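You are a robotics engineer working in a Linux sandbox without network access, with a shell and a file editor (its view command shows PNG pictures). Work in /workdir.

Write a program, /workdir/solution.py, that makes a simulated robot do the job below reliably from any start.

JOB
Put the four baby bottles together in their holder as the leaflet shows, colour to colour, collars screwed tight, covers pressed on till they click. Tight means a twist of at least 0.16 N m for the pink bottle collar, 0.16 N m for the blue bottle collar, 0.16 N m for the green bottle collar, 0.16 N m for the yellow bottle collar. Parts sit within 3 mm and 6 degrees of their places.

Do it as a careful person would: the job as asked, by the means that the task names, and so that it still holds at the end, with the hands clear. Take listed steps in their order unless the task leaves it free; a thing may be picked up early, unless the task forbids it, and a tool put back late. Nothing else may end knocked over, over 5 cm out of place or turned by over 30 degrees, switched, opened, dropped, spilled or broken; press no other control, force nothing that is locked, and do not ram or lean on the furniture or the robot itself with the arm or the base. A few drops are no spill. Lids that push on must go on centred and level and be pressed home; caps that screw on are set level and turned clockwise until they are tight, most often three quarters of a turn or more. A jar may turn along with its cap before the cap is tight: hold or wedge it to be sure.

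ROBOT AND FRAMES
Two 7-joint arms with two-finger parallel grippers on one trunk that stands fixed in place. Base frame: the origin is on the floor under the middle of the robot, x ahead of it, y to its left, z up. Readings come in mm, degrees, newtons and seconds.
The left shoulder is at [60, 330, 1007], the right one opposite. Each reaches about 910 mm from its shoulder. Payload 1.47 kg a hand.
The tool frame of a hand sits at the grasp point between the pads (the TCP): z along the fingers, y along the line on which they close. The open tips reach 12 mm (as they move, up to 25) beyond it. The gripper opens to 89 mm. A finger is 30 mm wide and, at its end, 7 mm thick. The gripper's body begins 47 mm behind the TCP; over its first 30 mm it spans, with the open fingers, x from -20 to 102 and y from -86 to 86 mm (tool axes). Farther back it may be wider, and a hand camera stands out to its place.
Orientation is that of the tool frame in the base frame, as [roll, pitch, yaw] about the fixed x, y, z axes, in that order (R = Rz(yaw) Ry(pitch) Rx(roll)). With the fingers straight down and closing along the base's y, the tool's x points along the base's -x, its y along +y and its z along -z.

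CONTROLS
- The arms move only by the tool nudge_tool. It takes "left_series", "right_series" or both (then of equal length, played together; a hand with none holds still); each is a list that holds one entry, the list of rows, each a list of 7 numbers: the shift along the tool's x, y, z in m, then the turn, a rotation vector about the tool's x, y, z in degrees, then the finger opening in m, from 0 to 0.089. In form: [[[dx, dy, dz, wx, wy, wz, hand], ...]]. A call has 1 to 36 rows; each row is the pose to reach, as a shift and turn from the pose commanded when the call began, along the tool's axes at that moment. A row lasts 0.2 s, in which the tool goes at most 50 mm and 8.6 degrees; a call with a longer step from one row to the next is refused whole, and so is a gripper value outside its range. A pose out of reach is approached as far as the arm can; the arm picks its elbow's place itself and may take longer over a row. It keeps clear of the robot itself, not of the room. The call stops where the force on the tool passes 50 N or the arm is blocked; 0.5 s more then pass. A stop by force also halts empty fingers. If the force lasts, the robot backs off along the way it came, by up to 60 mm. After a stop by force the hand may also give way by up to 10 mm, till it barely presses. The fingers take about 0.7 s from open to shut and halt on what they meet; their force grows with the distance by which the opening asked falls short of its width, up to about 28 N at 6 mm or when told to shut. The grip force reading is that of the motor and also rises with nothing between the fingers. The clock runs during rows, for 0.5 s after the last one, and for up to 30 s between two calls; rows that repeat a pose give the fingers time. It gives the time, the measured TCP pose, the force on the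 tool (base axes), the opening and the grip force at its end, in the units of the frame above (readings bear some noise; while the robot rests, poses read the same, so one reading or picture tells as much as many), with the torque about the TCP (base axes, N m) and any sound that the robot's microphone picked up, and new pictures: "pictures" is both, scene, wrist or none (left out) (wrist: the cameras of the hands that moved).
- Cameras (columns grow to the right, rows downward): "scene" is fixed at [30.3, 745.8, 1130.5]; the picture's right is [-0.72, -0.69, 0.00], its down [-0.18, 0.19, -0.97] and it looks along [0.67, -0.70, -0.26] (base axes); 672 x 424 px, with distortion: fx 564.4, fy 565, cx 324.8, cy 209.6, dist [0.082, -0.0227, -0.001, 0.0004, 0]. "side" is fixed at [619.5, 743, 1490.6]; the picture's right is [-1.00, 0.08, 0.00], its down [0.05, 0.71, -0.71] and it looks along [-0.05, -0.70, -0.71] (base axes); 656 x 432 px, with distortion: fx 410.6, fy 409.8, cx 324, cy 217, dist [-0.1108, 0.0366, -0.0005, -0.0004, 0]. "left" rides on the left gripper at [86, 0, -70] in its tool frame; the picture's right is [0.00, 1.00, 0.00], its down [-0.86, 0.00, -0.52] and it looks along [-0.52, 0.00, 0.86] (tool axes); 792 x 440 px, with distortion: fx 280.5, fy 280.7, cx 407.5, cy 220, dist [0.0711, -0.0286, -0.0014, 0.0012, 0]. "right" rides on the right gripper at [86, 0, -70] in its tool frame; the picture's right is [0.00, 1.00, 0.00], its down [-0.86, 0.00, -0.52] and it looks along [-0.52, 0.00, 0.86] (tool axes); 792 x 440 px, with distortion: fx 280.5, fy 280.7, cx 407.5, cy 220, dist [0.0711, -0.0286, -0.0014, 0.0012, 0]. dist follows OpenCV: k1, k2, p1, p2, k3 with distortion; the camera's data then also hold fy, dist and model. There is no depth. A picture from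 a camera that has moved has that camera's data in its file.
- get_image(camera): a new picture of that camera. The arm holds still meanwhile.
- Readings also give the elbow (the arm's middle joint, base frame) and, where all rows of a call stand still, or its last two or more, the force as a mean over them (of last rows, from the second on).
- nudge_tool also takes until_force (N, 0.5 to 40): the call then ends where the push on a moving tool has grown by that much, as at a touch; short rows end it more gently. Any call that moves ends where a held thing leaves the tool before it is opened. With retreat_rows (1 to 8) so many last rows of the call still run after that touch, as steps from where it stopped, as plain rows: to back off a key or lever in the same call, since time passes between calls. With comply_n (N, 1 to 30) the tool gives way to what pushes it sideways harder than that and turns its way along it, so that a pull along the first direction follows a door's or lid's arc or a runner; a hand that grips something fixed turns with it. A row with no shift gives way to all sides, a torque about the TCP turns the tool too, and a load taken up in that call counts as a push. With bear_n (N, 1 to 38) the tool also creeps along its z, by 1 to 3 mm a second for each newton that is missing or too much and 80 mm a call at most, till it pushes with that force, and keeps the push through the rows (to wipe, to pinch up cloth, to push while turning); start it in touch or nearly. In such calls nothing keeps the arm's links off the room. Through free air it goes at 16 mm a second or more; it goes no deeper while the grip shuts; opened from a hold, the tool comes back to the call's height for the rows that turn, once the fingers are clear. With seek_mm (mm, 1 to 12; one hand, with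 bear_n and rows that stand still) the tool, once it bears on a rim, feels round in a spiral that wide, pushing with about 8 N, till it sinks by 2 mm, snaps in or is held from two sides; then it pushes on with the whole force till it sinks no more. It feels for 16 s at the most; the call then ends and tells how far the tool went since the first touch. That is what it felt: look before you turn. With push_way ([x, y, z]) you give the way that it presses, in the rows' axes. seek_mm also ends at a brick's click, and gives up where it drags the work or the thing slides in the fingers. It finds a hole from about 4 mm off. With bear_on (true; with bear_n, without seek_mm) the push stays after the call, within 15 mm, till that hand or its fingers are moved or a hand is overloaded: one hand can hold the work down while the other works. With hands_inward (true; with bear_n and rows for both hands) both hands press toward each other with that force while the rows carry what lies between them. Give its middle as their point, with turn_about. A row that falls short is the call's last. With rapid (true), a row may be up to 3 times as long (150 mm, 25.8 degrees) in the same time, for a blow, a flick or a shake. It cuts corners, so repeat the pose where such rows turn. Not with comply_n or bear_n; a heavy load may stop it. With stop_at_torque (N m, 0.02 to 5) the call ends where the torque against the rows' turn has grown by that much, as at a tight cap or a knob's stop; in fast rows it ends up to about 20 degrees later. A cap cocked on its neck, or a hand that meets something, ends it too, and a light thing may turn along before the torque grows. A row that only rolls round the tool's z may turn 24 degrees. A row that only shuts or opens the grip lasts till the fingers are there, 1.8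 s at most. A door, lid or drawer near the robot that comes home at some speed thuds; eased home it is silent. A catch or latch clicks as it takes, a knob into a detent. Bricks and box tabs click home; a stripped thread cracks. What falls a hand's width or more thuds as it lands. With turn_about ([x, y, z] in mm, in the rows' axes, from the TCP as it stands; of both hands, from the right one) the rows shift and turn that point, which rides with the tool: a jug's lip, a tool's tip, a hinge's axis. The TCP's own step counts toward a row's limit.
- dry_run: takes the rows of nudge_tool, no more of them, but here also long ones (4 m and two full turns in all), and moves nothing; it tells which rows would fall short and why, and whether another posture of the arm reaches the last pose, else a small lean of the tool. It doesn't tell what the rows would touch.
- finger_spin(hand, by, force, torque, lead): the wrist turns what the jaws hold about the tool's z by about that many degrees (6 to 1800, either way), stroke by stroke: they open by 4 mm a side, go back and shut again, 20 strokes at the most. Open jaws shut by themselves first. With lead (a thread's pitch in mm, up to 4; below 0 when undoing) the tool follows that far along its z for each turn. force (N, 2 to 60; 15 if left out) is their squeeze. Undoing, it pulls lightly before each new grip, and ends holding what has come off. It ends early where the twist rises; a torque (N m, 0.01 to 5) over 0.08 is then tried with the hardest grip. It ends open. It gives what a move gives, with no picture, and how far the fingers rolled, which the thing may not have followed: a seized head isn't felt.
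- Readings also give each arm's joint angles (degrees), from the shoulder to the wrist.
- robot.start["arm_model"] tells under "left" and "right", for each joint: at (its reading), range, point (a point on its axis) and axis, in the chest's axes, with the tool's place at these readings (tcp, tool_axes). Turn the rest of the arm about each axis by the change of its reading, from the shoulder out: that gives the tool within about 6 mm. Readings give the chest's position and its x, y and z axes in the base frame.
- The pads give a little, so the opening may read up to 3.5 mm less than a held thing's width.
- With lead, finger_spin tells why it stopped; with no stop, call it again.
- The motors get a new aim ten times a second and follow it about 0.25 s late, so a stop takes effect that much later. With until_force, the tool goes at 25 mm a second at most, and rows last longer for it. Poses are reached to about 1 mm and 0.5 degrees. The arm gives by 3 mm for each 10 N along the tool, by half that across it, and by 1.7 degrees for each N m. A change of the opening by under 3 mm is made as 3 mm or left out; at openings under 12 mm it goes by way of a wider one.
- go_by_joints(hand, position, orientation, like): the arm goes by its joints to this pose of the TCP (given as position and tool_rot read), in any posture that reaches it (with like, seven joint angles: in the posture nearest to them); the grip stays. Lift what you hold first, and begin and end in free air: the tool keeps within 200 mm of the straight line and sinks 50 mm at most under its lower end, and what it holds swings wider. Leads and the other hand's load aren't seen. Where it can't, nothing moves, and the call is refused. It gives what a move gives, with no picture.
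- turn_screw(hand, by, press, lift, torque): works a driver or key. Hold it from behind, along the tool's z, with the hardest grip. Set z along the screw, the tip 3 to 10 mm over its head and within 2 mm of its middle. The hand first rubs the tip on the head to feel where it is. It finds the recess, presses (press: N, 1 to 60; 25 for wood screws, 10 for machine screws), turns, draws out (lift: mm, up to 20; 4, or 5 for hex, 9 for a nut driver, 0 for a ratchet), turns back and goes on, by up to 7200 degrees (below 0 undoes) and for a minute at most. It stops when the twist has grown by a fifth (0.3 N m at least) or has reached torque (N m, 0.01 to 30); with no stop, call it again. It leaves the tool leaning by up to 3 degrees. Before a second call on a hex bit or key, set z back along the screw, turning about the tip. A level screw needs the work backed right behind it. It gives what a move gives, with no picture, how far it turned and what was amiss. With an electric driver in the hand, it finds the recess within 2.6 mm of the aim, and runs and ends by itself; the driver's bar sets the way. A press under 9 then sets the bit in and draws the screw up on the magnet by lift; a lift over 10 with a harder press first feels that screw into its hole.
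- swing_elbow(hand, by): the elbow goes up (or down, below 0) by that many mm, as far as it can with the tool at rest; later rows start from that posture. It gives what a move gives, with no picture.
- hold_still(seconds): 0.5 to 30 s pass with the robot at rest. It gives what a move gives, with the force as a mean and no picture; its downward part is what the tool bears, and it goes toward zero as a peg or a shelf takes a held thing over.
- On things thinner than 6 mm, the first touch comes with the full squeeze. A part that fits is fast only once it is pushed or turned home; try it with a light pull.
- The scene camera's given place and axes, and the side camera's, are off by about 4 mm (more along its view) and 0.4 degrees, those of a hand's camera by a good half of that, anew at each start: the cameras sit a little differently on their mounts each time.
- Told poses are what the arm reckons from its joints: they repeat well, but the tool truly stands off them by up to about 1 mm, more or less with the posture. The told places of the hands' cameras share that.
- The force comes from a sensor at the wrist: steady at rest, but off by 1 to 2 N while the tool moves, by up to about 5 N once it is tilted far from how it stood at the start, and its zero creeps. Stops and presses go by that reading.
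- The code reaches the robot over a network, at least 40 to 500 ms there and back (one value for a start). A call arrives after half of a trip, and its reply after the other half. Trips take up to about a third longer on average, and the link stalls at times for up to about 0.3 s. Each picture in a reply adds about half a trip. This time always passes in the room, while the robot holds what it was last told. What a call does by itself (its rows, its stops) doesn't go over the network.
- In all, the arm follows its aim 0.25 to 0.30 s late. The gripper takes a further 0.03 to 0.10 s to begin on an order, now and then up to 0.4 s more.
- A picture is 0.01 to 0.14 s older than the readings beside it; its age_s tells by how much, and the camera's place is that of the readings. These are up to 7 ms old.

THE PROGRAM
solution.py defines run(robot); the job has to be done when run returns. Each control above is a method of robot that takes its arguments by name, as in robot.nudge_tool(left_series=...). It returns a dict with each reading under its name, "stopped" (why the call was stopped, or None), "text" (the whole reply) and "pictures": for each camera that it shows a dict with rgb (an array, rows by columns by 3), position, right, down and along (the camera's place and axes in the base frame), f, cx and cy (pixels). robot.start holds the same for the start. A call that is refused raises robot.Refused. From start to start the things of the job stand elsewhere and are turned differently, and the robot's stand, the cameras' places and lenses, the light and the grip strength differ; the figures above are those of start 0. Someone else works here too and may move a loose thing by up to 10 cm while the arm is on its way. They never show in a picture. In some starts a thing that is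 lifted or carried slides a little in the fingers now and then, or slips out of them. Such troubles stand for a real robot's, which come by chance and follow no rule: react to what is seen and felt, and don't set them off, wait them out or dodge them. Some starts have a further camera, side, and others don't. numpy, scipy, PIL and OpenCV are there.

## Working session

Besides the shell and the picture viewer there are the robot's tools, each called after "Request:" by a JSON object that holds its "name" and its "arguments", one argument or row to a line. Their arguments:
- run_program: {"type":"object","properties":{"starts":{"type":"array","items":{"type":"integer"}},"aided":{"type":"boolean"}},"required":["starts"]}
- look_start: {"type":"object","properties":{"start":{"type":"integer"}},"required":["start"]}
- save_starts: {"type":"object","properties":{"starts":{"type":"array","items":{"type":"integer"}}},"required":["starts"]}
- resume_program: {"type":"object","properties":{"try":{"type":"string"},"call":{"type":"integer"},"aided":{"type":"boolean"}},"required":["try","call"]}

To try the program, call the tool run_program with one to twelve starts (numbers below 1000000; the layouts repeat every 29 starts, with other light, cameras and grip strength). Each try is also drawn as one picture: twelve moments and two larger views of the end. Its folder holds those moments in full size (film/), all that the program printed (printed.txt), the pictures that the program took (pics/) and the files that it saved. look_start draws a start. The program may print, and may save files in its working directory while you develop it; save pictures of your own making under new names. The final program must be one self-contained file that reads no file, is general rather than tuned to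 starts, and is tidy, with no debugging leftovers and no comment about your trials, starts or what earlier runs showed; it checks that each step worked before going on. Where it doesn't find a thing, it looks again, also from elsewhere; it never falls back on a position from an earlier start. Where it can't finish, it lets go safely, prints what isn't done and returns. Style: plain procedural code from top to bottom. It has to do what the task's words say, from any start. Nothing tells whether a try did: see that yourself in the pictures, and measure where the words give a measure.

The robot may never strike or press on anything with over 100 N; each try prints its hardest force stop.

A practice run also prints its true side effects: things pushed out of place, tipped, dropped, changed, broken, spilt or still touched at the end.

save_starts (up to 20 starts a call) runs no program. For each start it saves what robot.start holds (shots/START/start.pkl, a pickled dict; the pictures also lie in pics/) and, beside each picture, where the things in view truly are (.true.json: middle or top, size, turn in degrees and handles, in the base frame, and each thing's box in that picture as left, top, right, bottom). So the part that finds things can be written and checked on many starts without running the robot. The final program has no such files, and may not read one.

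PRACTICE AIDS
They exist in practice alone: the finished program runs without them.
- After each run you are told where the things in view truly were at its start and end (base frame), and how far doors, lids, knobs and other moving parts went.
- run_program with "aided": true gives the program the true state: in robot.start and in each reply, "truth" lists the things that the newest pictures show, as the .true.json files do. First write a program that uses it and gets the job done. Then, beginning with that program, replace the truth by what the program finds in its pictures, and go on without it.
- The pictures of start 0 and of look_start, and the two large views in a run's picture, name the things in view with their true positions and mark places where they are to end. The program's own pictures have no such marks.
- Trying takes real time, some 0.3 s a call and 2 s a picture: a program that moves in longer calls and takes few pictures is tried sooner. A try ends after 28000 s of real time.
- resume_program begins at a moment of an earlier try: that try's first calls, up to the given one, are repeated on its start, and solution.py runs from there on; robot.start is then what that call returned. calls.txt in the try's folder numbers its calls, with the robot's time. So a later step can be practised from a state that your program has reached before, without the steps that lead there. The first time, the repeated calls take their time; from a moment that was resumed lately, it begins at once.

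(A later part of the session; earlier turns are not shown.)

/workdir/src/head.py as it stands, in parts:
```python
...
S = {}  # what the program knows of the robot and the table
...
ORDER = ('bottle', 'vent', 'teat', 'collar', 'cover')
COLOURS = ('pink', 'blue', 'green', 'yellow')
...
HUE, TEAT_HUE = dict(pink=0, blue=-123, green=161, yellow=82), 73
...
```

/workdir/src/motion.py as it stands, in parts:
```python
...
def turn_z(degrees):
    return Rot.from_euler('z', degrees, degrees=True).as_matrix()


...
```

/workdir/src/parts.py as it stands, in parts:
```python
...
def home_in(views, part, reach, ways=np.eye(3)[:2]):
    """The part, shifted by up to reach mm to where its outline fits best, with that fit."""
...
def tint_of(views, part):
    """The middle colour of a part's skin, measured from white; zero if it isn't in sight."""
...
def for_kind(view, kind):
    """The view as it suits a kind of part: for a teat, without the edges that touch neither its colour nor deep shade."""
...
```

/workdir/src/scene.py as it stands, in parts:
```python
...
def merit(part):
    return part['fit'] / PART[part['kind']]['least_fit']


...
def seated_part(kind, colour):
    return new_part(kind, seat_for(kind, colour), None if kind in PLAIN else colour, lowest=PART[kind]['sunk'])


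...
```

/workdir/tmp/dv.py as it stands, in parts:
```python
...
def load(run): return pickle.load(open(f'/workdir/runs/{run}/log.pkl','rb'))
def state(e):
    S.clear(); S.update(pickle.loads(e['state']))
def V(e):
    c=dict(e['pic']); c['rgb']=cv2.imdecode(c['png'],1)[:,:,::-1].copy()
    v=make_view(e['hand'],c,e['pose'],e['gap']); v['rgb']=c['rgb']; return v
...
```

View /workdir/tmp/o58.png

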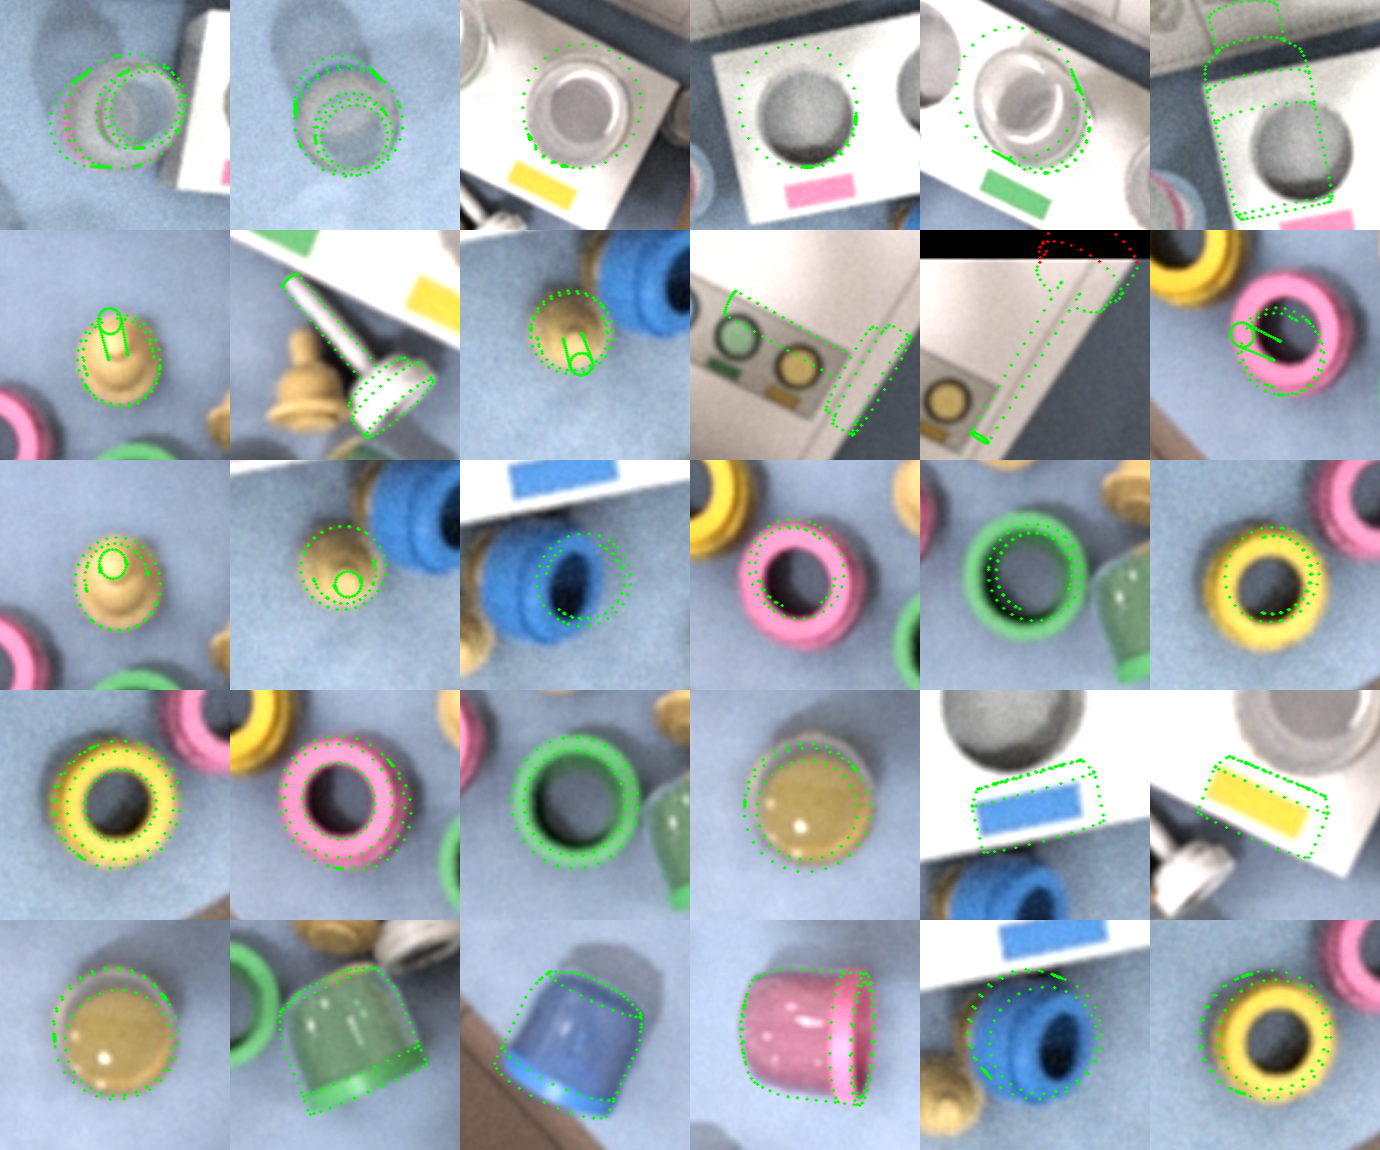

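```bash
cd /workdir; cat > tmp/q.py <<'E'
exec(open('/workdir/tmp/dv.py').read())
import glob,sys
out=[]
runs=sorted(glob.glob('runs/02[56]_start*'))[int(sys.argv[1])::2]
for run in runs:
    L=load(run[5:]); idx=[i for i,e in enumerate(L) if e['tag']=='look_at/survey'][::8]
    for i in idx[:3]:
        state(L[i+7]); vs=[V(e) for e in L[i:i+8]]
        for c in COLOURS:
            n=len(S['stacks'][c]); row=[]
            if run.endswith('48') and c=='green' and i>122: continue
            for k in ORDER:
                p=home_in([for_kind(v,k) for v in vs],seated_part(k,c),6,np.eye(3)); row.append(merit(p))
                if k=='bottle': t=tint_of(vs,p); st=t[:2]@turn_z(HUE[c])[:2,0]
            out.append((n,c,row,st))
pickle.dump(out,open(f'tmp/st{sys.argv[1]}.pkl','wb'))
E
python tmp/q.py 0 & python tmp/q.py 1; wait; python - <<'E'
import pickle,numpy as np
np.set_printoptions(precision=2,suppress=True)
o=pickle.load(open('tmp/st0.pkl','rb'))+pickle.load(open('tmp/st1.pkl','rb'))
for n in range(6):
    r=np.array([x[2]+[x[3]] for x in o if x[0]==n]); print(n,len(r),'min',r.min(0),'max',r.max(0))
E
```

```text
0 70 min [ 0.22  0.15 -0.01  0.18  0.18 -0.01] max [0.5  0.49 0.17 0.36 0.46 0.02]
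1 2 min [1.36 0.6  0.01 0.43 0.39 0.37] max [1.51 0.67 0.08 0.45 0.41 0.63]
2 4 min [1.28 1.69 0.01 0.52 0.46 0.33] max [1.38 1.97 0.14 0.74 0.6  0.69]
3 5 min [1.16 1.17 2.13 0.5  0.4  0.35] max [1.39 1.35 2.43 0.54 0.62 0.63]
4 16 min [0.84 0.87 0.84 1.08 0.56 0.32] max [1.17 1.03 1.5  1.45 0.78 0.69]
5 3 min [0.77 0.5  0.   0.61 1.12 0.3 ] max [0.97 0.64 0.1  0.72 1.43 0.46]
```

```bash
cd /workdir && ls -la src tmp && cat src/build.sh && wc -l src/*.py
```

```text
src:
total 100
drwxr-xr-x 2 agent agent 4096 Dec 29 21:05 .
drwxr-xr-x 8 agent agent 4096 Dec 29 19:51 ..
-rwxr-xr-x 1 agent agent  277 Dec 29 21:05 build.sh
-rw-r--r-- 1 agent agent 5006 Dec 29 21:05 camera.py
-rw-r--r-- 1 agent agent 5034 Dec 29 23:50 debug.py
-rw-r--r-- 1 agent agent 5297 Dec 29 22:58 fasten.py
-rw-r--r-- 1 agent agent 9012 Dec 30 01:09 handle.py
-rw-r--r-- 1 agent agent 4706 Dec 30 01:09 head.py
-rw-r--r-- 1 agent agent 7273 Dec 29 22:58 holder.py
-rw-r--r-- 1 agent agent 5297 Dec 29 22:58 main.py
-rw-r--r-- 1 agent agent 7076 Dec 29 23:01 motion.py
-rw-r--r-- 1 agent agent 6918 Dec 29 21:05 parts.py
-rw-r--r-- 1 agent agent 8337 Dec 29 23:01 scene.py

tmp:
total 352020
drwxr-xr-x 2 agent agent      4096 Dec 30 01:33 .
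drwxr-xr-x 8 agent agent      4096 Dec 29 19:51 ..
-rw-r--r-- 1 agent agent      2094 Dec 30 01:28 55.txt
-rw-r--r-- 1 agent agent      2072 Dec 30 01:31 56.txt
-rw-r--r-- 1 agent agent      2083 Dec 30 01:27 57.txt
-rw-r--r-- 1 agent agent      2102 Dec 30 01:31 58.txt
-rw-r--r-- 1 agent agent    714363 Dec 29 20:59 a.png
-rw-r--r-- 1 agent agent    701986 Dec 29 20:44 acc.pkl
-rw-r--r-- 1 agent agent     12001 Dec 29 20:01 aided1.py
-rw-r--r-- 1 agent agent   2513341 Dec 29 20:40 b.png
-rw-r--r-- 1 agent agent      1345 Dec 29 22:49 b1.py
-rw-r--r-- 1 agent agent       673 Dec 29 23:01 b2.py
-rw-r--r-- 1 agent agent      5845 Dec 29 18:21 base.py
-rw-r--r-- 1 agent agent      3623 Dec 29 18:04 cal.py
-rw-r--r-- 1 agent agent       580 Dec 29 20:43 cal_016_start13.pkl
-rw-r--r-- 1 agent agent       580 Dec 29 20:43 cal_017_start11.pkl
-rw-r--r-- 1 agent agent       580 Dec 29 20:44 cal_017_start21.pkl
-rw-r--r-- 1 agent agent       580 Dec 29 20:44 cal_017_start5.pkl
-rw-r--r-- 1 agent agent       580 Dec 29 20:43 cal_017_start8.pkl
-rw-r--r-- 1 agent agent      1886 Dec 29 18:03 cam.py
-rw-r--r-- 1 agent agent       974 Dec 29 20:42 col0.py
-rw-r--r-- 1 agent agent       817 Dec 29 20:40 dat.py
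-rw-r--r-- 1 agent agent      3923 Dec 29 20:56 dev.py
-rw-r--r-- 1 agent agent      1659 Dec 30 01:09 drops.py
-rw-r--r-- 1 agent agent      1649 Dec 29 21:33 dv.py
-rw-r--r-- 1 agent agent      1420 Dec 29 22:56 e1.py
-rw-r--r-- 1 agent agent      2315 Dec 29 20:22 e10.py
-rw-r--r-- 1 agent agent      1076 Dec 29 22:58 e2.py
-rw-r--r-- 1 agent agent      2122 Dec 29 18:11 e3.py
-rw-r--r-- 1 agent agent       659 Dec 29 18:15 e4.py
-rw-r--r-- 1 agent agent       867 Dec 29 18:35 e5.py
-rw-r--r-- 1 agent agent       992 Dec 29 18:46 e6.py
-rw-r--r-- 1 agent agent      1076 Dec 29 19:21 e7.py
-rw-r--r-- 1 agent agent      2215 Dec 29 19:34 e8.py
-rw-r--r-- 1 agent agent      1058 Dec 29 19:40 e9.py
-rw-r--r-- 1 agent agent       566 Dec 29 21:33 h1.py
-rw-r--r-- 1 agent agent      7173 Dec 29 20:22 head.py
-rw-r--r-- 1 agent agent 173020824 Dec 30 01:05 held.pkl
-rw-r--r-- 1 agent agent       957 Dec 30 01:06 held.py
-rw-r--r-- 1 agent agent 173114507 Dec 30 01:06 held2.pkl
-rw-r--r-- 1 agent agent      1494 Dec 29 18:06 kin.py
-rw-r--r-- 1 agent agent       335 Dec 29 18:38 lg.py
-rw-r--r-- 1 agent agent       878 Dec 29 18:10 m.py
-rwxr-xr-x 1 agent agent       705 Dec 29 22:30 mkres.sh
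-rw-r--r-- 1 agent agent       779 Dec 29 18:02 mont.py
-rw-r--r-- 1 agent agent   2400453 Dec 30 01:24 o.png
-rw-r--r-- 1 agent agent   1869000 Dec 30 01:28 o55.png
-rw-r--r-- 1 agent agent   2028580 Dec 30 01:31 o56.png
-rw-r--r-- 1 agent agent   1798207 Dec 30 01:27 o57.png
-rw-r--r-- 1 agent agent   2016905 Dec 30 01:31 o58.png
-rw-r--r-- 1 agent agent       655 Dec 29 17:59 ov.py
-rw-r--r-- 1 agent agent       749 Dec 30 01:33 q.py
-rw-r--r-- 1 agent agent      5625 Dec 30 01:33 st0.pkl
-rw-r--r-- 1 agent agent      7125 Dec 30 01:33 st1.pkl
-rw-r--r-- 1 agent agent       565 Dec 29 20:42 t1.py
-rw-r--r-- 1 agent agent       736 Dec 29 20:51 t10.py
-rw-r--r-- 1 agent agent      1006 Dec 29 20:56 t11.py
-rw-r--r-- 1 agent agent      1181 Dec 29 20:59 t12.py
-rw-r--r-- 1 agent agent      2010 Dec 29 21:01 t13.py
-rw-r--r-- 1 agent agent       712 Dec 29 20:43 t2.py
-rw-r--r-- 1 agent agent      2200 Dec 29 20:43 t3.py
-rw-r--r-- 1 agent agent      1226 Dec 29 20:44 t4.py
-rw-r--r-- 1 agent agent      1272 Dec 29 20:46 t5.py
-rw-r--r-- 1 agent agent      1311 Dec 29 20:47 t6.py
-rw-r--r-- 1 agent agent      2380 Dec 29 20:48 t7.py
-rw-r--r-- 1 agent agent       879 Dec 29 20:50 t8.py
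-rw-r--r-- 1 agent agent      1648 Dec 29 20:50 t9.py
#!/bin/sh
# build.sh [debug]
cd /workdir/src
out=../solution.py
cat head.py > $out
for f in motion camera holder parts scene handle fasten rescue main "$@"; do [ -f $f.py ] && { echo >> $out; cat $f.py >> $out; }; done
cd .. && python -c "import solution" && wc -l solution.py
   98 src/camera.py
   72 src/debug.py
  111 src/fasten.py
  180 src/handle.py
   77 src/head.py
  130 src/holder.py
  112 src/main.py
  162 src/motion.py
  125 src/parts.py
  168 src/scene.py
 1235 total
```

```bash
cd /workdir && cat src/head.py src/motion.py src/camera.py src/holder.py
```

```text
"""Put four baby bottles together in their holder: bottles, vent tubes, teats, collars, covers.

All parts are round, so each is found by laying its outline over the edges in the hand cameras' pictures.
Lengths are in mm, angles in degrees, forces in N and twists in N m.
"""
from itertools import product

import cv2
import numpy as np
from scipy.ndimage import binary_opening, label, maximum_filter
from scipy.spatial import ConvexHull
from scipy.spatial.transform import Rotation as Rot

S = {}  # what the program knows of the robot and the table
UP = np.array([0., 0., 1.])
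HANDS = ('left', 'right')
ORDER = ('bottle', 'vent', 'teat', 'collar', 'cover')
COLOURS = ('pink', 'blue', 'green', 'yellow')
PLAIN = ('vent', 'teat')  # alike for all bottles

# The arms: lengths that set their reach, the stretch kept in reserve, and how they yield to a downward push (mm per N).
ARM_LENGTH, WRIST_LENGTH, WRIST_OFFSET, RESERVE = 648.9, 246.8, 76., 22.
GIVE, BOW = .9, .09
FREE_HEIGHT = 210.

# Colours as hue angles on the first two tint axes.
TINT_AXES = np.array([[1, -1, 0], [1, 1, -2], [1, 1, 1]]) / np.array([[2 ** .5], [6 ** .5], [3]])
HUE, TEAT_HUE = dict(pink=0, blue=-123, green=161, yellow=82), 73
TAG_STRENGTH = dict(pink=.24, blue=.4, green=.26, yellow=.6)

# The holder, about the middle of its row of wells.
WELL_PITCH, TAG_OFFSET, HOLDER_HEIGHT = 78., 41., 29.5
WELL_PLACES = WELL_PITCH * np.array([1.5, .5, -.5, -1.5])
HOLDER_MIDDLE, HOLDER_HALF = np.array([-7., 0.]), np.array([46., 160.])
CLUTTER_HEIGHT = 64

# profile: (radius, height, shows as a line); painted: the heights that bear the colour; rings: a coarse hull (radius, height).
SHAPE = dict(
    bottle=dict(painted=(51, 62), rings=[(26, 0), (26, 25), (26, 50), (26, 76), (17.5, 98)],
                profile=[(0, 0, 0), (24, 0, 0), (26, 2.5, 1), (26, 49, 1), (26.6, 64, 1), (25.8, 72, 0), (24.5, 76, 0),
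                         (17.3, 81.6, 1), (17.3, 98, 1), (14.7, 98, 1), (0, 98, 0)]),
    vent=dict(painted=(58, 68), rings=[(4, 0), (4, 15), (4, 30), (4, 45), (17, 58), (17, 67)],
              profile=[(0, 0, 0), (4, 0, 1), (4, 53, 0), (14.5, 53, 0), (14.5, 58, 0), (17.2, 58, 1), (17, 66.3, 1),
                       (10.3, 65, 1), (0, 65, 0)]),
    teat=dict(painted=(0, 41), rings=[(14, 0), (17, 5), (12.5, 21), (5.5, 40)],
              profile=[(0, 0, 0), (14, 0, 0), (14, 2.5, 0), (17, 2.5, 0), (17.2, 5, 1), (12.8, 5, 0), (12.5, 13, 0),
                       (11.7, 18, 0), (9.2, 22.5, 0), (5.5, 26, 0), (4.9, 37.2, 1), (3, 39.5, 0), (0, 40, 0)]),
    collar=dict(painted=(0, 25), rings=[(24, 0), (24, 19), (21.5, 24)],
                profile=[(0, 0, 0), (19, 0, 1), (23.7, 0, 1), (23.8, 18.2, 1), (23.3, 18.9, 0), (21.5, 22.2, 0),
                         (20, 24, 1), (13.4, 24.2, 1), (0, 24.2, 0)]),
    cover=dict(painted=(0, 46), rings=[(24.5, 0), (24, 32), (20, 45)],
               profile=[(0, 0, 0), (21.5, 0, 1), (24.5, 0, 1), (24.2, 7.5, 1), (23.8, 30, 0), (21.8, 36.5, 0),
                        (19.8, 40.7, 1), (12, 44, 0), (0, 45, 0)]))

# stand, seat: height of the foot over the table, when waiting and when put on; hidden, sunk: how much of it doesn't show then;
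# least_fit: a poorer outline fit isn't this part; slack: how far over its seat it may come to rest.
PART = dict(
    bottle=dict(radius=26, tall=98, stand=0, seat=5, hidden=-1, sunk=25, least_fit=.5, slack=6, soft=0),
    vent=dict(radius=17, tall=67, stand=10.5, seat=45, hidden=57, sunk=57, least_fit=.6, slack=4, soft=0),
    teat=dict(radius=17, tall=40, stand=0, seat=108, hidden=-1, sunk=2, least_fit=.45, slack=5, soft=11.3),
    collar=dict(radius=24, tall=24, stand=0, seat=97.5, hidden=-1, sunk=-1, least_fit=.68, slack=2.8, soft=0),
    cover=dict(radius=24.5, tall=45, stand=0, seat=112, hidden=-1, sunk=-1, least_fit=.56, slack=4, soft=47.1))

# height, inset: where the pads' lowest corners go; width: the part's there; gaps: the openings that tell a good hold.
GRIP = dict(
    bottle=dict(height=42, inset=10, width=52, open=70, gaps=(47, 55)),
    vent=dict(height=59, inset=7, width=34, open=50, gaps=(29, 37)),
    teat=dict(height=26, inset=10, width=11, open=32, gaps=(4.5, 13)),
    collar=dict(height=2.5, inset=10, width=48, open=64, gaps=(43, 51)),
    cover=dict(height=7, inset=10, width=48.5, open=64, gaps=(35, 51)),
    ledge=dict(height=18.4, inset=3, width=42, open=56, gaps=(39, 44.5)),
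    tips=dict(height=0, inset=0, width=16, open=16))

# A tight collar: the height of its foot, and the twist to feel, with a margin over the 0.16 asked.
TIGHT_SEAT, TIGHT_TWIST = 92.5, .21
# The pushes down and outward that wedge a bottle in its well while its collar is turned.
WEDGE_DOWN, WEDGE_OUT = 31, 7

# ---------------------------------------------------------------- moving the arms

def turn_z(degrees):
    return Rot.from_euler('z', degrees, degrees=True).as_matrix()


def attitude(yaw, lean):
    """Tool pointing down, its camera toward yaw and its fingers leaning that way."""
    return turn_z(yaw) @ Rot.from_euler('y', -lean, degrees=True).as_matrix() @ np.diag([1., -1., -1.])


def yaw_and_lean(rotation):
    return np.degrees([np.arctan2(rotation[0, 1], -rotation[1, 1]), np.arctan2(rotation[2, 0], -rotation[2, 2])])


def bearing(hand, point):
    """Yaw of the line from a hand's shoulder to a point."""
    dx, dy = point[:2] - S['shoulder'][hand][:2]
    return np.degrees(np.arctan2(dy, dx))


def outward(hand, point):
    return turn_z(bearing(hand, point))[:, 0]


def spare_reach(hand, position, rotation):
    """By how many mm the arm could still stretch at this pose."""
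    wrist = position - WRIST_LENGTH * rotation[:, 2] - S['shoulder'][hand]
    along = wrist @ rotation[:, 2]
    across = np.linalg.norm(wrist - along * rotation[:, 2])
    return ARM_LENGTH - np.hypot(along, across - WRIST_OFFSET)


def within_reach(hand, position, rotation):
    """The position, drawn toward the shoulder where the arm would be nearly straight."""
    inward = -outward(hand, position)
    for _ in range(200):
        if spare_reach(hand, position, rotation) < RESERVE - 8:
            position = position + inward
    return position


def reading(hand, name):
    return np.array(S['reply'][f'{hand}_{name}'], float)


def measured(hand):
    return reading(hand, 'position') - S['bias'][hand], Rot.from_euler('xyz', reading(hand, 'tool_rot'), degrees=True).as_matrix()


def force(hand):
    return reading(hand, 'ft_force') - S['zero'][hand]


def send(hand, rows, **options):
    """Play rows of (position, rotation, opening), given in the base frame, and keep track of the arm's aim."""
    origin, axes = S['aim'][hand]
    series = [[*map(float, axes.T @ (p - origin) / 1000),
               *map(float, Rot.from_matrix(axes.T @ r).as_rotvec(degrees=True)), float(g) / 1000] for p, r, g in rows]
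    if 'bear_n' in options:
        options.update(push_way=[float(v) for v in axes.T @ -UP], bear_n=float(np.clip(options['bear_n'] + S['zero'][hand][2], 1, 38)))
    S['reply'] = S['robot'].nudge_tool(**{f'{hand}_series': [series]}, **options)
    S['heard'] += ' '.join(line for line in S['reply']['text'].lower().split('\n') if line.startswith('heard'))
    position, rotation, S['opening'][hand] = rows[-1]
    here, turned = measured(hand)
    if S['reply']['stopped'] or 'seek_mm' in options:
        position, rotation, S['agreed'][hand] = here, turned, 1
    elif 'bear_n' in options:
        position, S['agreed'][hand] = np.r_[position[:2], here[2] - GIVE * force(hand)[2]], 0
    elif np.linalg.norm(position - origin) > 5 and np.linalg.norm(force(hand)) < 2.5:
        S['agreed'][hand] += 1
        weight = 1 / min(S['agreed'][hand], 6) if np.linalg.norm(here - position) < 6 else 1
        position = position + weight * (here - position)
        rotation = rotation @ Rot.from_rotvec(weight * Rot.from_matrix(rotation.T @ turned).as_rotvec()).as_matrix()
    S['aim'][hand] = position, rotation
    return not S['reply']['stopped']


def poses_between(start, goal, step):
    """Evenly spaced poses on the straight line after start, up to goal."""
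    first, last = yaw_and_lean(start[1]), yaw_and_lean(goal[1])
    count = int(max(np.linalg.norm(goal[0] - start[0]) / step, np.linalg.norm(last - first) / 7.8)) + 1
    return [(start[0] + (goal[0] - start[0]) * t, attitude(*first + (last - first) * t)) for t in np.arange(1, count + 1) / count]


def move(hand, way, opening=None, step=38., settle=0, **options):
    """Go through the poses of way in straight lines; False if the arm was stopped."""
    opening = S['opening'][hand] if opening is None else opening
    corners = [S['aim'][hand]] + [(within_reach(hand, *pose), pose[1]) for pose in way]
    rows = [(*pose, opening) for start, goal in zip(corners, corners[1:]) for pose in poses_between(start, goal, step)]
    rows += rows[-1:] * settle
    while len(rows) > 36:
        if not send(hand, rows[:30], **{name: value for name, value in options.items() if name != 'pictures'}):
            return False
        rows = rows[30:]
    return send(hand, rows, **options)


def stay(hand, count=1, opening=None, **options):
    opening = S['opening'][hand] if opening is None else opening
    return send(hand, [(*S['aim'][hand], opening)] * count, **options)


def raised(pose, height):
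    return pose[0] + height * UP, pose[1]


def way_over(hand, goal):
    """Up to a height that is free of everything on the table, across, and down to a pose."""
    ends = [raised(pose, max(S['free_height'] - pose[0][2], 0)) for pose in (S['aim'][hand], goal)]
    return ends + [goal]


def park(hand):
    move(hand, way_over(hand, (S['shoulder'][hand] * [1, 1.4, 1] + [400, 0, 20], attitude(0, 12))), opening=89)


def use(hand):
    """Make room for one hand by parking the other."""
    if S['busy'] not in (None, hand):
        park(S['busy'])
    S['busy'] = hand


def tip_length(opening):
    """How far the fingertips reach beyond the TCP."""
    return np.sqrt(55 ** 2 - (opening / 2 - 9) ** 2) - 30


def grasp_pose(foot, yaw, lean, grip):
    """Tool pose whose lowest pad corners stand grip['height'] over a part's foot, grip['inset'] short of its axis."""
    rotation = attitude(yaw, lean)
    contact = foot + (grip['height'] + grip['inset'] * np.sin(np.radians(lean))) * UP
    return contact - rotation @ [grip['inset'] - 15, 0, tip_length(grip['width'])], rotation


def touch_pose(hand, spot):
    """The most upright pose within easy reach that sets the fingertips on a spot."""
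    poses = [grasp_pose(spot, bearing(hand, spot), lean, GRIP['tips']) for lean in range(18, 41, 2)]
    return next((pose for pose in poses if spare_reach(hand, *pose) > RESERVE + 10), poses[-1])


def gripper_points(opening):
    """Points on the outline of fingers, links, body and camera, in the tool frame."""
    half, tip = opening / 2, tip_length(opening)
    finger = [(x, half + y, tip - z) for x in (-15, 0, 15) for y, z in ((0, 0), (6.5, 0), (6.5, 20), (8, 40))]
    finger += [(x, half + y, tip - z) for x in (-8, 8) for y, z in ((12.5, 10), (12.5, 25), (15, 42), (32, 59), (49, 76))]
    body = [(x, y, z) for x, z in ((-22, -49), (30, -49)) for y in (0, 25, 50)]
    body += [(x, y, z) for x, z in ((-57, -85), (52, -70), (74, -81), (98, -69), (110, -90)) for y in (0, 20)]
    side = np.array(finger + body, float)
    return np.vstack([side, side * [1, -1, 1]])


def post_distances(points, posts):
    """How far each point is aside of, and above, each of some upright cylinders (x, y, radius, top)."""
    posts = np.array([(0, 0, 0, -1e3), *posts])
    return np.linalg.norm(points[:, None, :2] - posts[:, :2], axis=2) - posts[:, 2], points[:, None, 2] - posts[:, 3]


def clearances(points, posts):
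    return np.maximum(*post_distances(points, posts)).min(1)

# ---------------------------------------------------------------- pictures

def make_view(hand, picture, tool, gap):
    """A hand camera's picture with its place, its edge maps and the pixels that the fingers fill."""
    left, _, right = np.linalg.svd(np.array([picture['right'], picture['down'], picture['along']], float).T)
    view = dict(hand=hand, told=(np.array(picture['position']) - S['bias'][hand], left @ right), tool=tool, gap=gap,
                focal=np.array([picture['f'], picture['fy']], float), dist=np.array(picture['dist'], float),
                middle=np.array([picture['cx'], picture['cy']], float))
    mount_view(view, S['mount'][hand])
    smooth = cv2.GaussianBlur(np.asarray(picture['rgb'], np.float32), (0, 0), 1.)
    light = (smooth / 255) ** 1.5
    grey = light.mean(2, keepdims=True)
    gx, gy = (cv2.Sobel(grey + 1.6 * (light - grey), cv2.CV_32F, *order, scale=1 / 8) for order in ((1, 0), (0, 1)))
    xx, yy, xy = (gx * gx).mean(2), (gy * gy).mean(2), (gx * gy).mean(2)
    level = cv2.GaussianBlur(xx + yy, (0, 0), 2.) + 4 * np.median(xx + yy) + 1e-6
    view['log'], view['edges'] = np.log(smooth + 8), np.dstack([(xx - yy) / level, 2 * xy / level])
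    view['fingers'] = finger_mask(view)
    return view


def look(hand, way, **options):
    """Go through the poses of way, come to rest and take a picture."""
    if not move(hand, way, settle=3, pictures='wrist', **options):
        stay(hand, 2, pictures='wrist')
    S['zero'][hand] = reading(hand, 'ft_force').clip(-4, 4)
    return make_view(hand, S['reply']['pictures'][hand], measured(hand), float(reading(hand, 'finger_gap')))


def look_at(hand, target, distance, turn=0):
    """A view of a place from a distance, with the hand turned by some degrees from its natural yaw."""
    use(hand)
    for lean in range(20, 41, 2):
        rotation = attitude(bearing(hand, target) + turn, lean)
        if spare_reach(hand, target - distance * rotation[:, 2], rotation) > RESERVE:
            break
    return look(hand, way_over(hand, (target - distance * rotation[:, 2], rotation)), opening=89)


def mount_view(view, mount):
    """Set a view's place from the told one and the camera's shift (mm) and turn (degrees) on its mount."""
    position, axes = view['told']
    view['eye'], view['axes'] = position + axes @ mount[:3], axes @ Rot.from_rotvec(mount[3:], degrees=True).as_matrix()
    return view


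def distort(view, x, y):
    k1, k2, p1, p2, k3 = view['dist']
    r = np.minimum(x * x + y * y, 3.2)
    return x * k + 2 * p1 * x * y + p2 * (r + 2 * x * x), y * k + p1 * (r + 2 * y * y) + 2 * p2 * x * y


def project(view, points):
    local = (points - view['eye']) @ view['axes']
    depth = np.maximum(local[..., 2], 1.)
    x, y = (np.clip(local[..., i] / depth, -3, 3) for i in (0, 1))
    return np.stack(distort(view, x, y), -1) * view['focal'] + view['middle']


def onto_plane(view, pixel, height):
    """Where a pixel's ray meets the level plane at a height."""
    seen = (np.asarray(pixel, float) - view['middle']) / view['focal']
    ideal = seen
    for _ in range(10):
        ideal = ideal + seen - np.array(distort(view, *ideal))
    ray = view['axes'] @ [*ideal, 1]
    return view['eye'] + ray * (height - view['eye'][2]) / ray[2]


def sample(image, pixels, outside=0):
    """Image values at an array of pixel places, interpolated."""
    flat = pixels.reshape(-1, 2).astype(np.float32)
    grid = np.pad(flat, ((0, -len(flat) % 1024 + 1024), (0, 0))).reshape(-1, 1024, 2)
    values = cv2.remap(image, grid, None, cv2.INTER_LINEAR, borderMode=cv2.BORDER_CONSTANT, borderValue=[outside] * 4)
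    return values.reshape(-1, *image.shape[2:])[:len(flat)].reshape(*pixels.shape[:-1], *image.shape[2:])


def finger_mask(view):
    """1 on the fingers, 2 on the gripper's body and the picture's rim, else 0."""
    half, tip = view['gap'] / 2, tip_length(view['gap'])
    pad = [(x, half + y, tip - z) for x in (-15, 15) for y in (0, 7) for z in (0, 50)]
    back = [(x, half + y, tip - z) for x in (-10, 10) for y in (0, 14) for z in (10, 45)]
    link = [(x, y, z) for x in (-17, 17) for y, z in ((half, tip - 36), (half + 20, tip - 36), (half + 55, tip - 70), (14, -48), (75, -55))]
    mask = np.zeros(view['log'].shape[:2], np.uint8)
    for piece in (pad, back, link):
        for side in (1, -1):
            corners = (np.array(piece) * [1, side, 1]) @ view['tool'][1].T + view['tool'][0]
            cv2.fillConvexPoly(mask, cv2.convexHull(project(view, corners).round().astype(np.int32)), 1)
    mask = cv2.dilate(mask, np.ones((9, 9), np.uint8))
    mask[-22:], mask[:2], mask[:, :2], mask[:, -2:] = 2, 2, 2, 2
    return mask.astype(np.float32)


def in_sight(view, points, pixels):
    """Which points are in the picture and not behind the fingers."""
    between = np.abs((points - view['tool'][0]) @ view['tool'][1][:, 1]) < view['gap'] / 2 + 1
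    return sample(view['fingers'], pixels, 2) < np.where(between, 1.2, .2)

# ---------------------------------------------------------------- the holder, and the cameras' mounts

def holder_frame(pose, points):
    """Points given in the plane of the holder's top, in the base frame; pose is x, y, z, yaw."""
    points = np.asarray(points, float)
    return points @ turn_z(pose[3])[:, :2].T + pose[:3]


def holder_outline():
    """Points on the rims of wells and tags, each with the way from dark to bright."""
    ring = [(np.cos(a), np.sin(a)) for a in np.arange(32) * np.pi / 16]
    marks = [(27 * c, 27 * s, c, s) for c, s in ring]
    marks += [(7 * side - TAG_OFFSET, y, side, 0) for side in (1, -1) for y in np.linspace(-16, 16, 7)]
    marks += [(x - TAG_OFFSET, 20 * side, 0, side) for side in (1, -1) for x in (-3.5, 0, 3.5)]
    marks = np.concatenate([np.array(marks) + [0, y, 0, 0] for y in WELL_PLACES])
    return marks[:, :2], marks[:, 2:]


def holder_edges(view, pose, reach):
    """The holder's edges as found within reach pixels of where the pose puts them: index, pixel and normal."""
    marks, ways = holder_outline()
    points = holder_frame(pose, marks)
    pixels = project(view, points)
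    along = project(view, holder_frame(pose, marks + .1 * ways[:, ::-1] * [-1, 1])) - pixels
    normals = along[:, ::-1] * [1, -1] / (np.linalg.norm(along, axis=1, keepdims=True) + 1e-9)
    normals *= np.sign(((project(view, holder_frame(pose, marks + .1 * ways)) - pixels) * normals).sum(1))[:, None]
    steps = np.arange(-reach - 1, reach + 1.1, .5)
    across = sample(np.exp(view['log']).mean(2), pixels[:, None] + steps[:, None] * normals[:, None])
    rise = (across[:, 2:] - across[:, :-2]) / (across.max(1, keepdims=True) + 1)
    best, rows = rise[:, 1:-1].argmax(1) + 1, np.arange(len(rise))
    before, peak, after = (rise[rows, best + i] for i in (-1, 0, 1))
    offsets = steps[best + 1] + np.clip(.25 * (before - after) / np.minimum(before - 2 * peak + after, -1e-6), -.5, .5)
    found = np.flatnonzero((peak > .025) & (peak >= np.maximum(before, after)) & in_sight(view, points, pixels))
    return found, (pixels + offsets[:, None] * normals)[found], normals[found]


def fit_holder(views, pose, mount, spread, reaches=(9, 5, 3, 2)):
    """Holder pose and camera mount that suit the views best, and the share of the outline that they explain."""
    marks, first = holder_outline()[0], np.r_[pose, mount]
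    guess = first
    for reach in reaches:
        edges = [holder_edges(mount_view(view, guess[4:]), guess[:4], reach) for view in views]

        def misses(values):
            points = holder_frame(values[:4], marks)
            return np.concatenate([((project(mount_view(view, values[4:]), points[found]) - pixels) * normals).sum(1)
                                   for view, (found, pixels, normals) in zip(views, edges)])

        for _ in range(3):
            miss = misses(guess)
            slopes = np.array([(misses(guess + step) - miss) / .01 for step in np.diag(spread) * .01]).T
            weighted = slopes.T / (1 + (miss / (.25 * reach)) ** 2)
            guess = guess - spread * np.linalg.solve(weighted @ slopes + np.eye(10), weighted @ miss + (guess - first) / spread)
    return guess[:4], guess[4:], np.sum(np.abs(misses(guess)) < 1) / (len(marks) * len(views))


def spot_holder(view):
    """Rough pose of the holder and the colours of its wells, from a row of four tags; None if there is none."""
    brightness = view['log'].mean(2)
    tint = (view['log'] - np.median(view['log'][brightness >= np.percentile(brightness, 96)], axis=0)) @ TINT_AXES.T
    spots = []
    for colour in COLOURS:
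        hue = np.radians(HUE[colour])
        strength = tint[..., 0] * np.cos(hue) + tint[..., 1] * np.sin(hue)
        mask = (strength > TAG_STRENGTH[colour]) & (strength > .92 * np.hypot(tint[..., 0], tint[..., 1]))
        _, _, stats, middles = cv2.connectedComponentsWithStats(mask.astype(np.uint8))
        spots.append([onto_plane(view, m, view['eye'][2] - 1) - view['eye'] for s, m in zip(stats[1:], middles[1:]) if 50 < s[4] < 3000][:12])
    best = None
    for rays in product(*spots):
        rays = np.array(rays)
        order = np.argsort(-rays[:, np.ptp(rays, axis=0).argmax()])
        steps = np.diff(rays[order], axis=0)
        pitch = np.linalg.norm(steps.mean(0))
        if np.abs(steps - steps.mean(0)).max() < .1 * pitch and 100 < WELL_PITCH / pitch < 600:
            for row in (order, order[::-1]):
                line = rays[row[0]] - rays[row[-1]]
                yaw = np.degrees(np.arctan2(-line[0], line[1]))
                pose = np.r_[view['eye'] + rays.mean(0) * WELL_PITCH / pitch + turn_z(yaw)[:, 0] * TAG_OFFSET, yaw]
                pose, _, share = fit_holder([view], pose, S['mount'][view['hand']], np.array([9, 9, 9, 3] + [1e-3] * 6))
                if share > .55 and (best is None or share > best[0]):
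                    best = share, pose, [COLOURS[i] for i in row]
    return best and best[1:]


def holder_white(views, pose):
    """The colour of the holder's top between its wells, as these views show it."""
    points = holder_frame(pose, [(x, y) for x in (-38, -25, 0, 25) for y in (-WELL_PITCH, 0, WELL_PITCH)])
    seen = [sample(view['log'], project(view, points))[in_sight(view, points, project(view, points))] for view in views]
    seen = np.concatenate(seen)
    seen = seen[np.argsort(seen.max(1))][len(seen) // 4:max(len(seen) * 3 // 4, 1)]
    return seen.mean(0)


def feel_holder(hand, pose):
    """The height of the holder's top by a light touch between its middle wells; None if nothing was felt."""
    goal = touch_pose(hand, holder_frame(pose, (-28, 0)))
    move(hand, [raised(goal, 60), raised(goal, 18)], opening=GRIP['tips']['open'])
    touched = not move(hand, [raised(goal, -18)], step=1.5, until_force=2.5)
    position, rotation = measured(hand)
    height = (position + rotation @ [-15, 0, tip_length(reading(hand, 'finger_gap'))])[2]
    move(hand, [raised(goal, 60)])
    return height if touched else None


def meet_holder(hand):
    """Find the holder with one hand and learn how that hand's camera sits; False if the holder isn't found."""
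    places = [S['shoulder'][hand] * [1, across, 1] + [ahead, 0, -260] for ahead in (680, 560, 780) for across in (.4, -.1, 1)]
    for place in ([S['holder'][:3]] if 'holder' in S else []) + places:
        view = look_at(hand, place, 290)
        found = spot_holder(view)
        if found:
            break
    else:
        return False
    pose, S['wells'] = found
    S['free_height'] = pose[2] + FREE_HEIGHT - HOLDER_HEIGHT - 40
    views = [view] + [look_at(hand, pose[:3], 175, turn) for turn in (50, -50, 0)]
    S['free_height'] += 40
    spread = np.array([9, 9, 9, 3, 1.5, 1.5, 5, .25, .25, .25])
    pose, mount, _ = fit_holder(views, pose, np.zeros(6), spread)
    height = feel_holder(hand, pose)
    if height is not None:
        pose[2], spread[2] = height, .05
        pose, mount, _ = fit_holder(views, pose, np.zeros(6), spread, (16, 9, 5, 3, 2))
    S['mount'][hand] = mount
    S['white'][hand] = holder_white([mount_view(view, mount) for view in views], pose)
    S['bias'][hand] = pose[:3] - S.setdefault('holder', pose)[:3]
    S['aim'][hand] = S['aim'][hand][0] - S['bias'][hand], S['aim'][hand][1]
    return True
```

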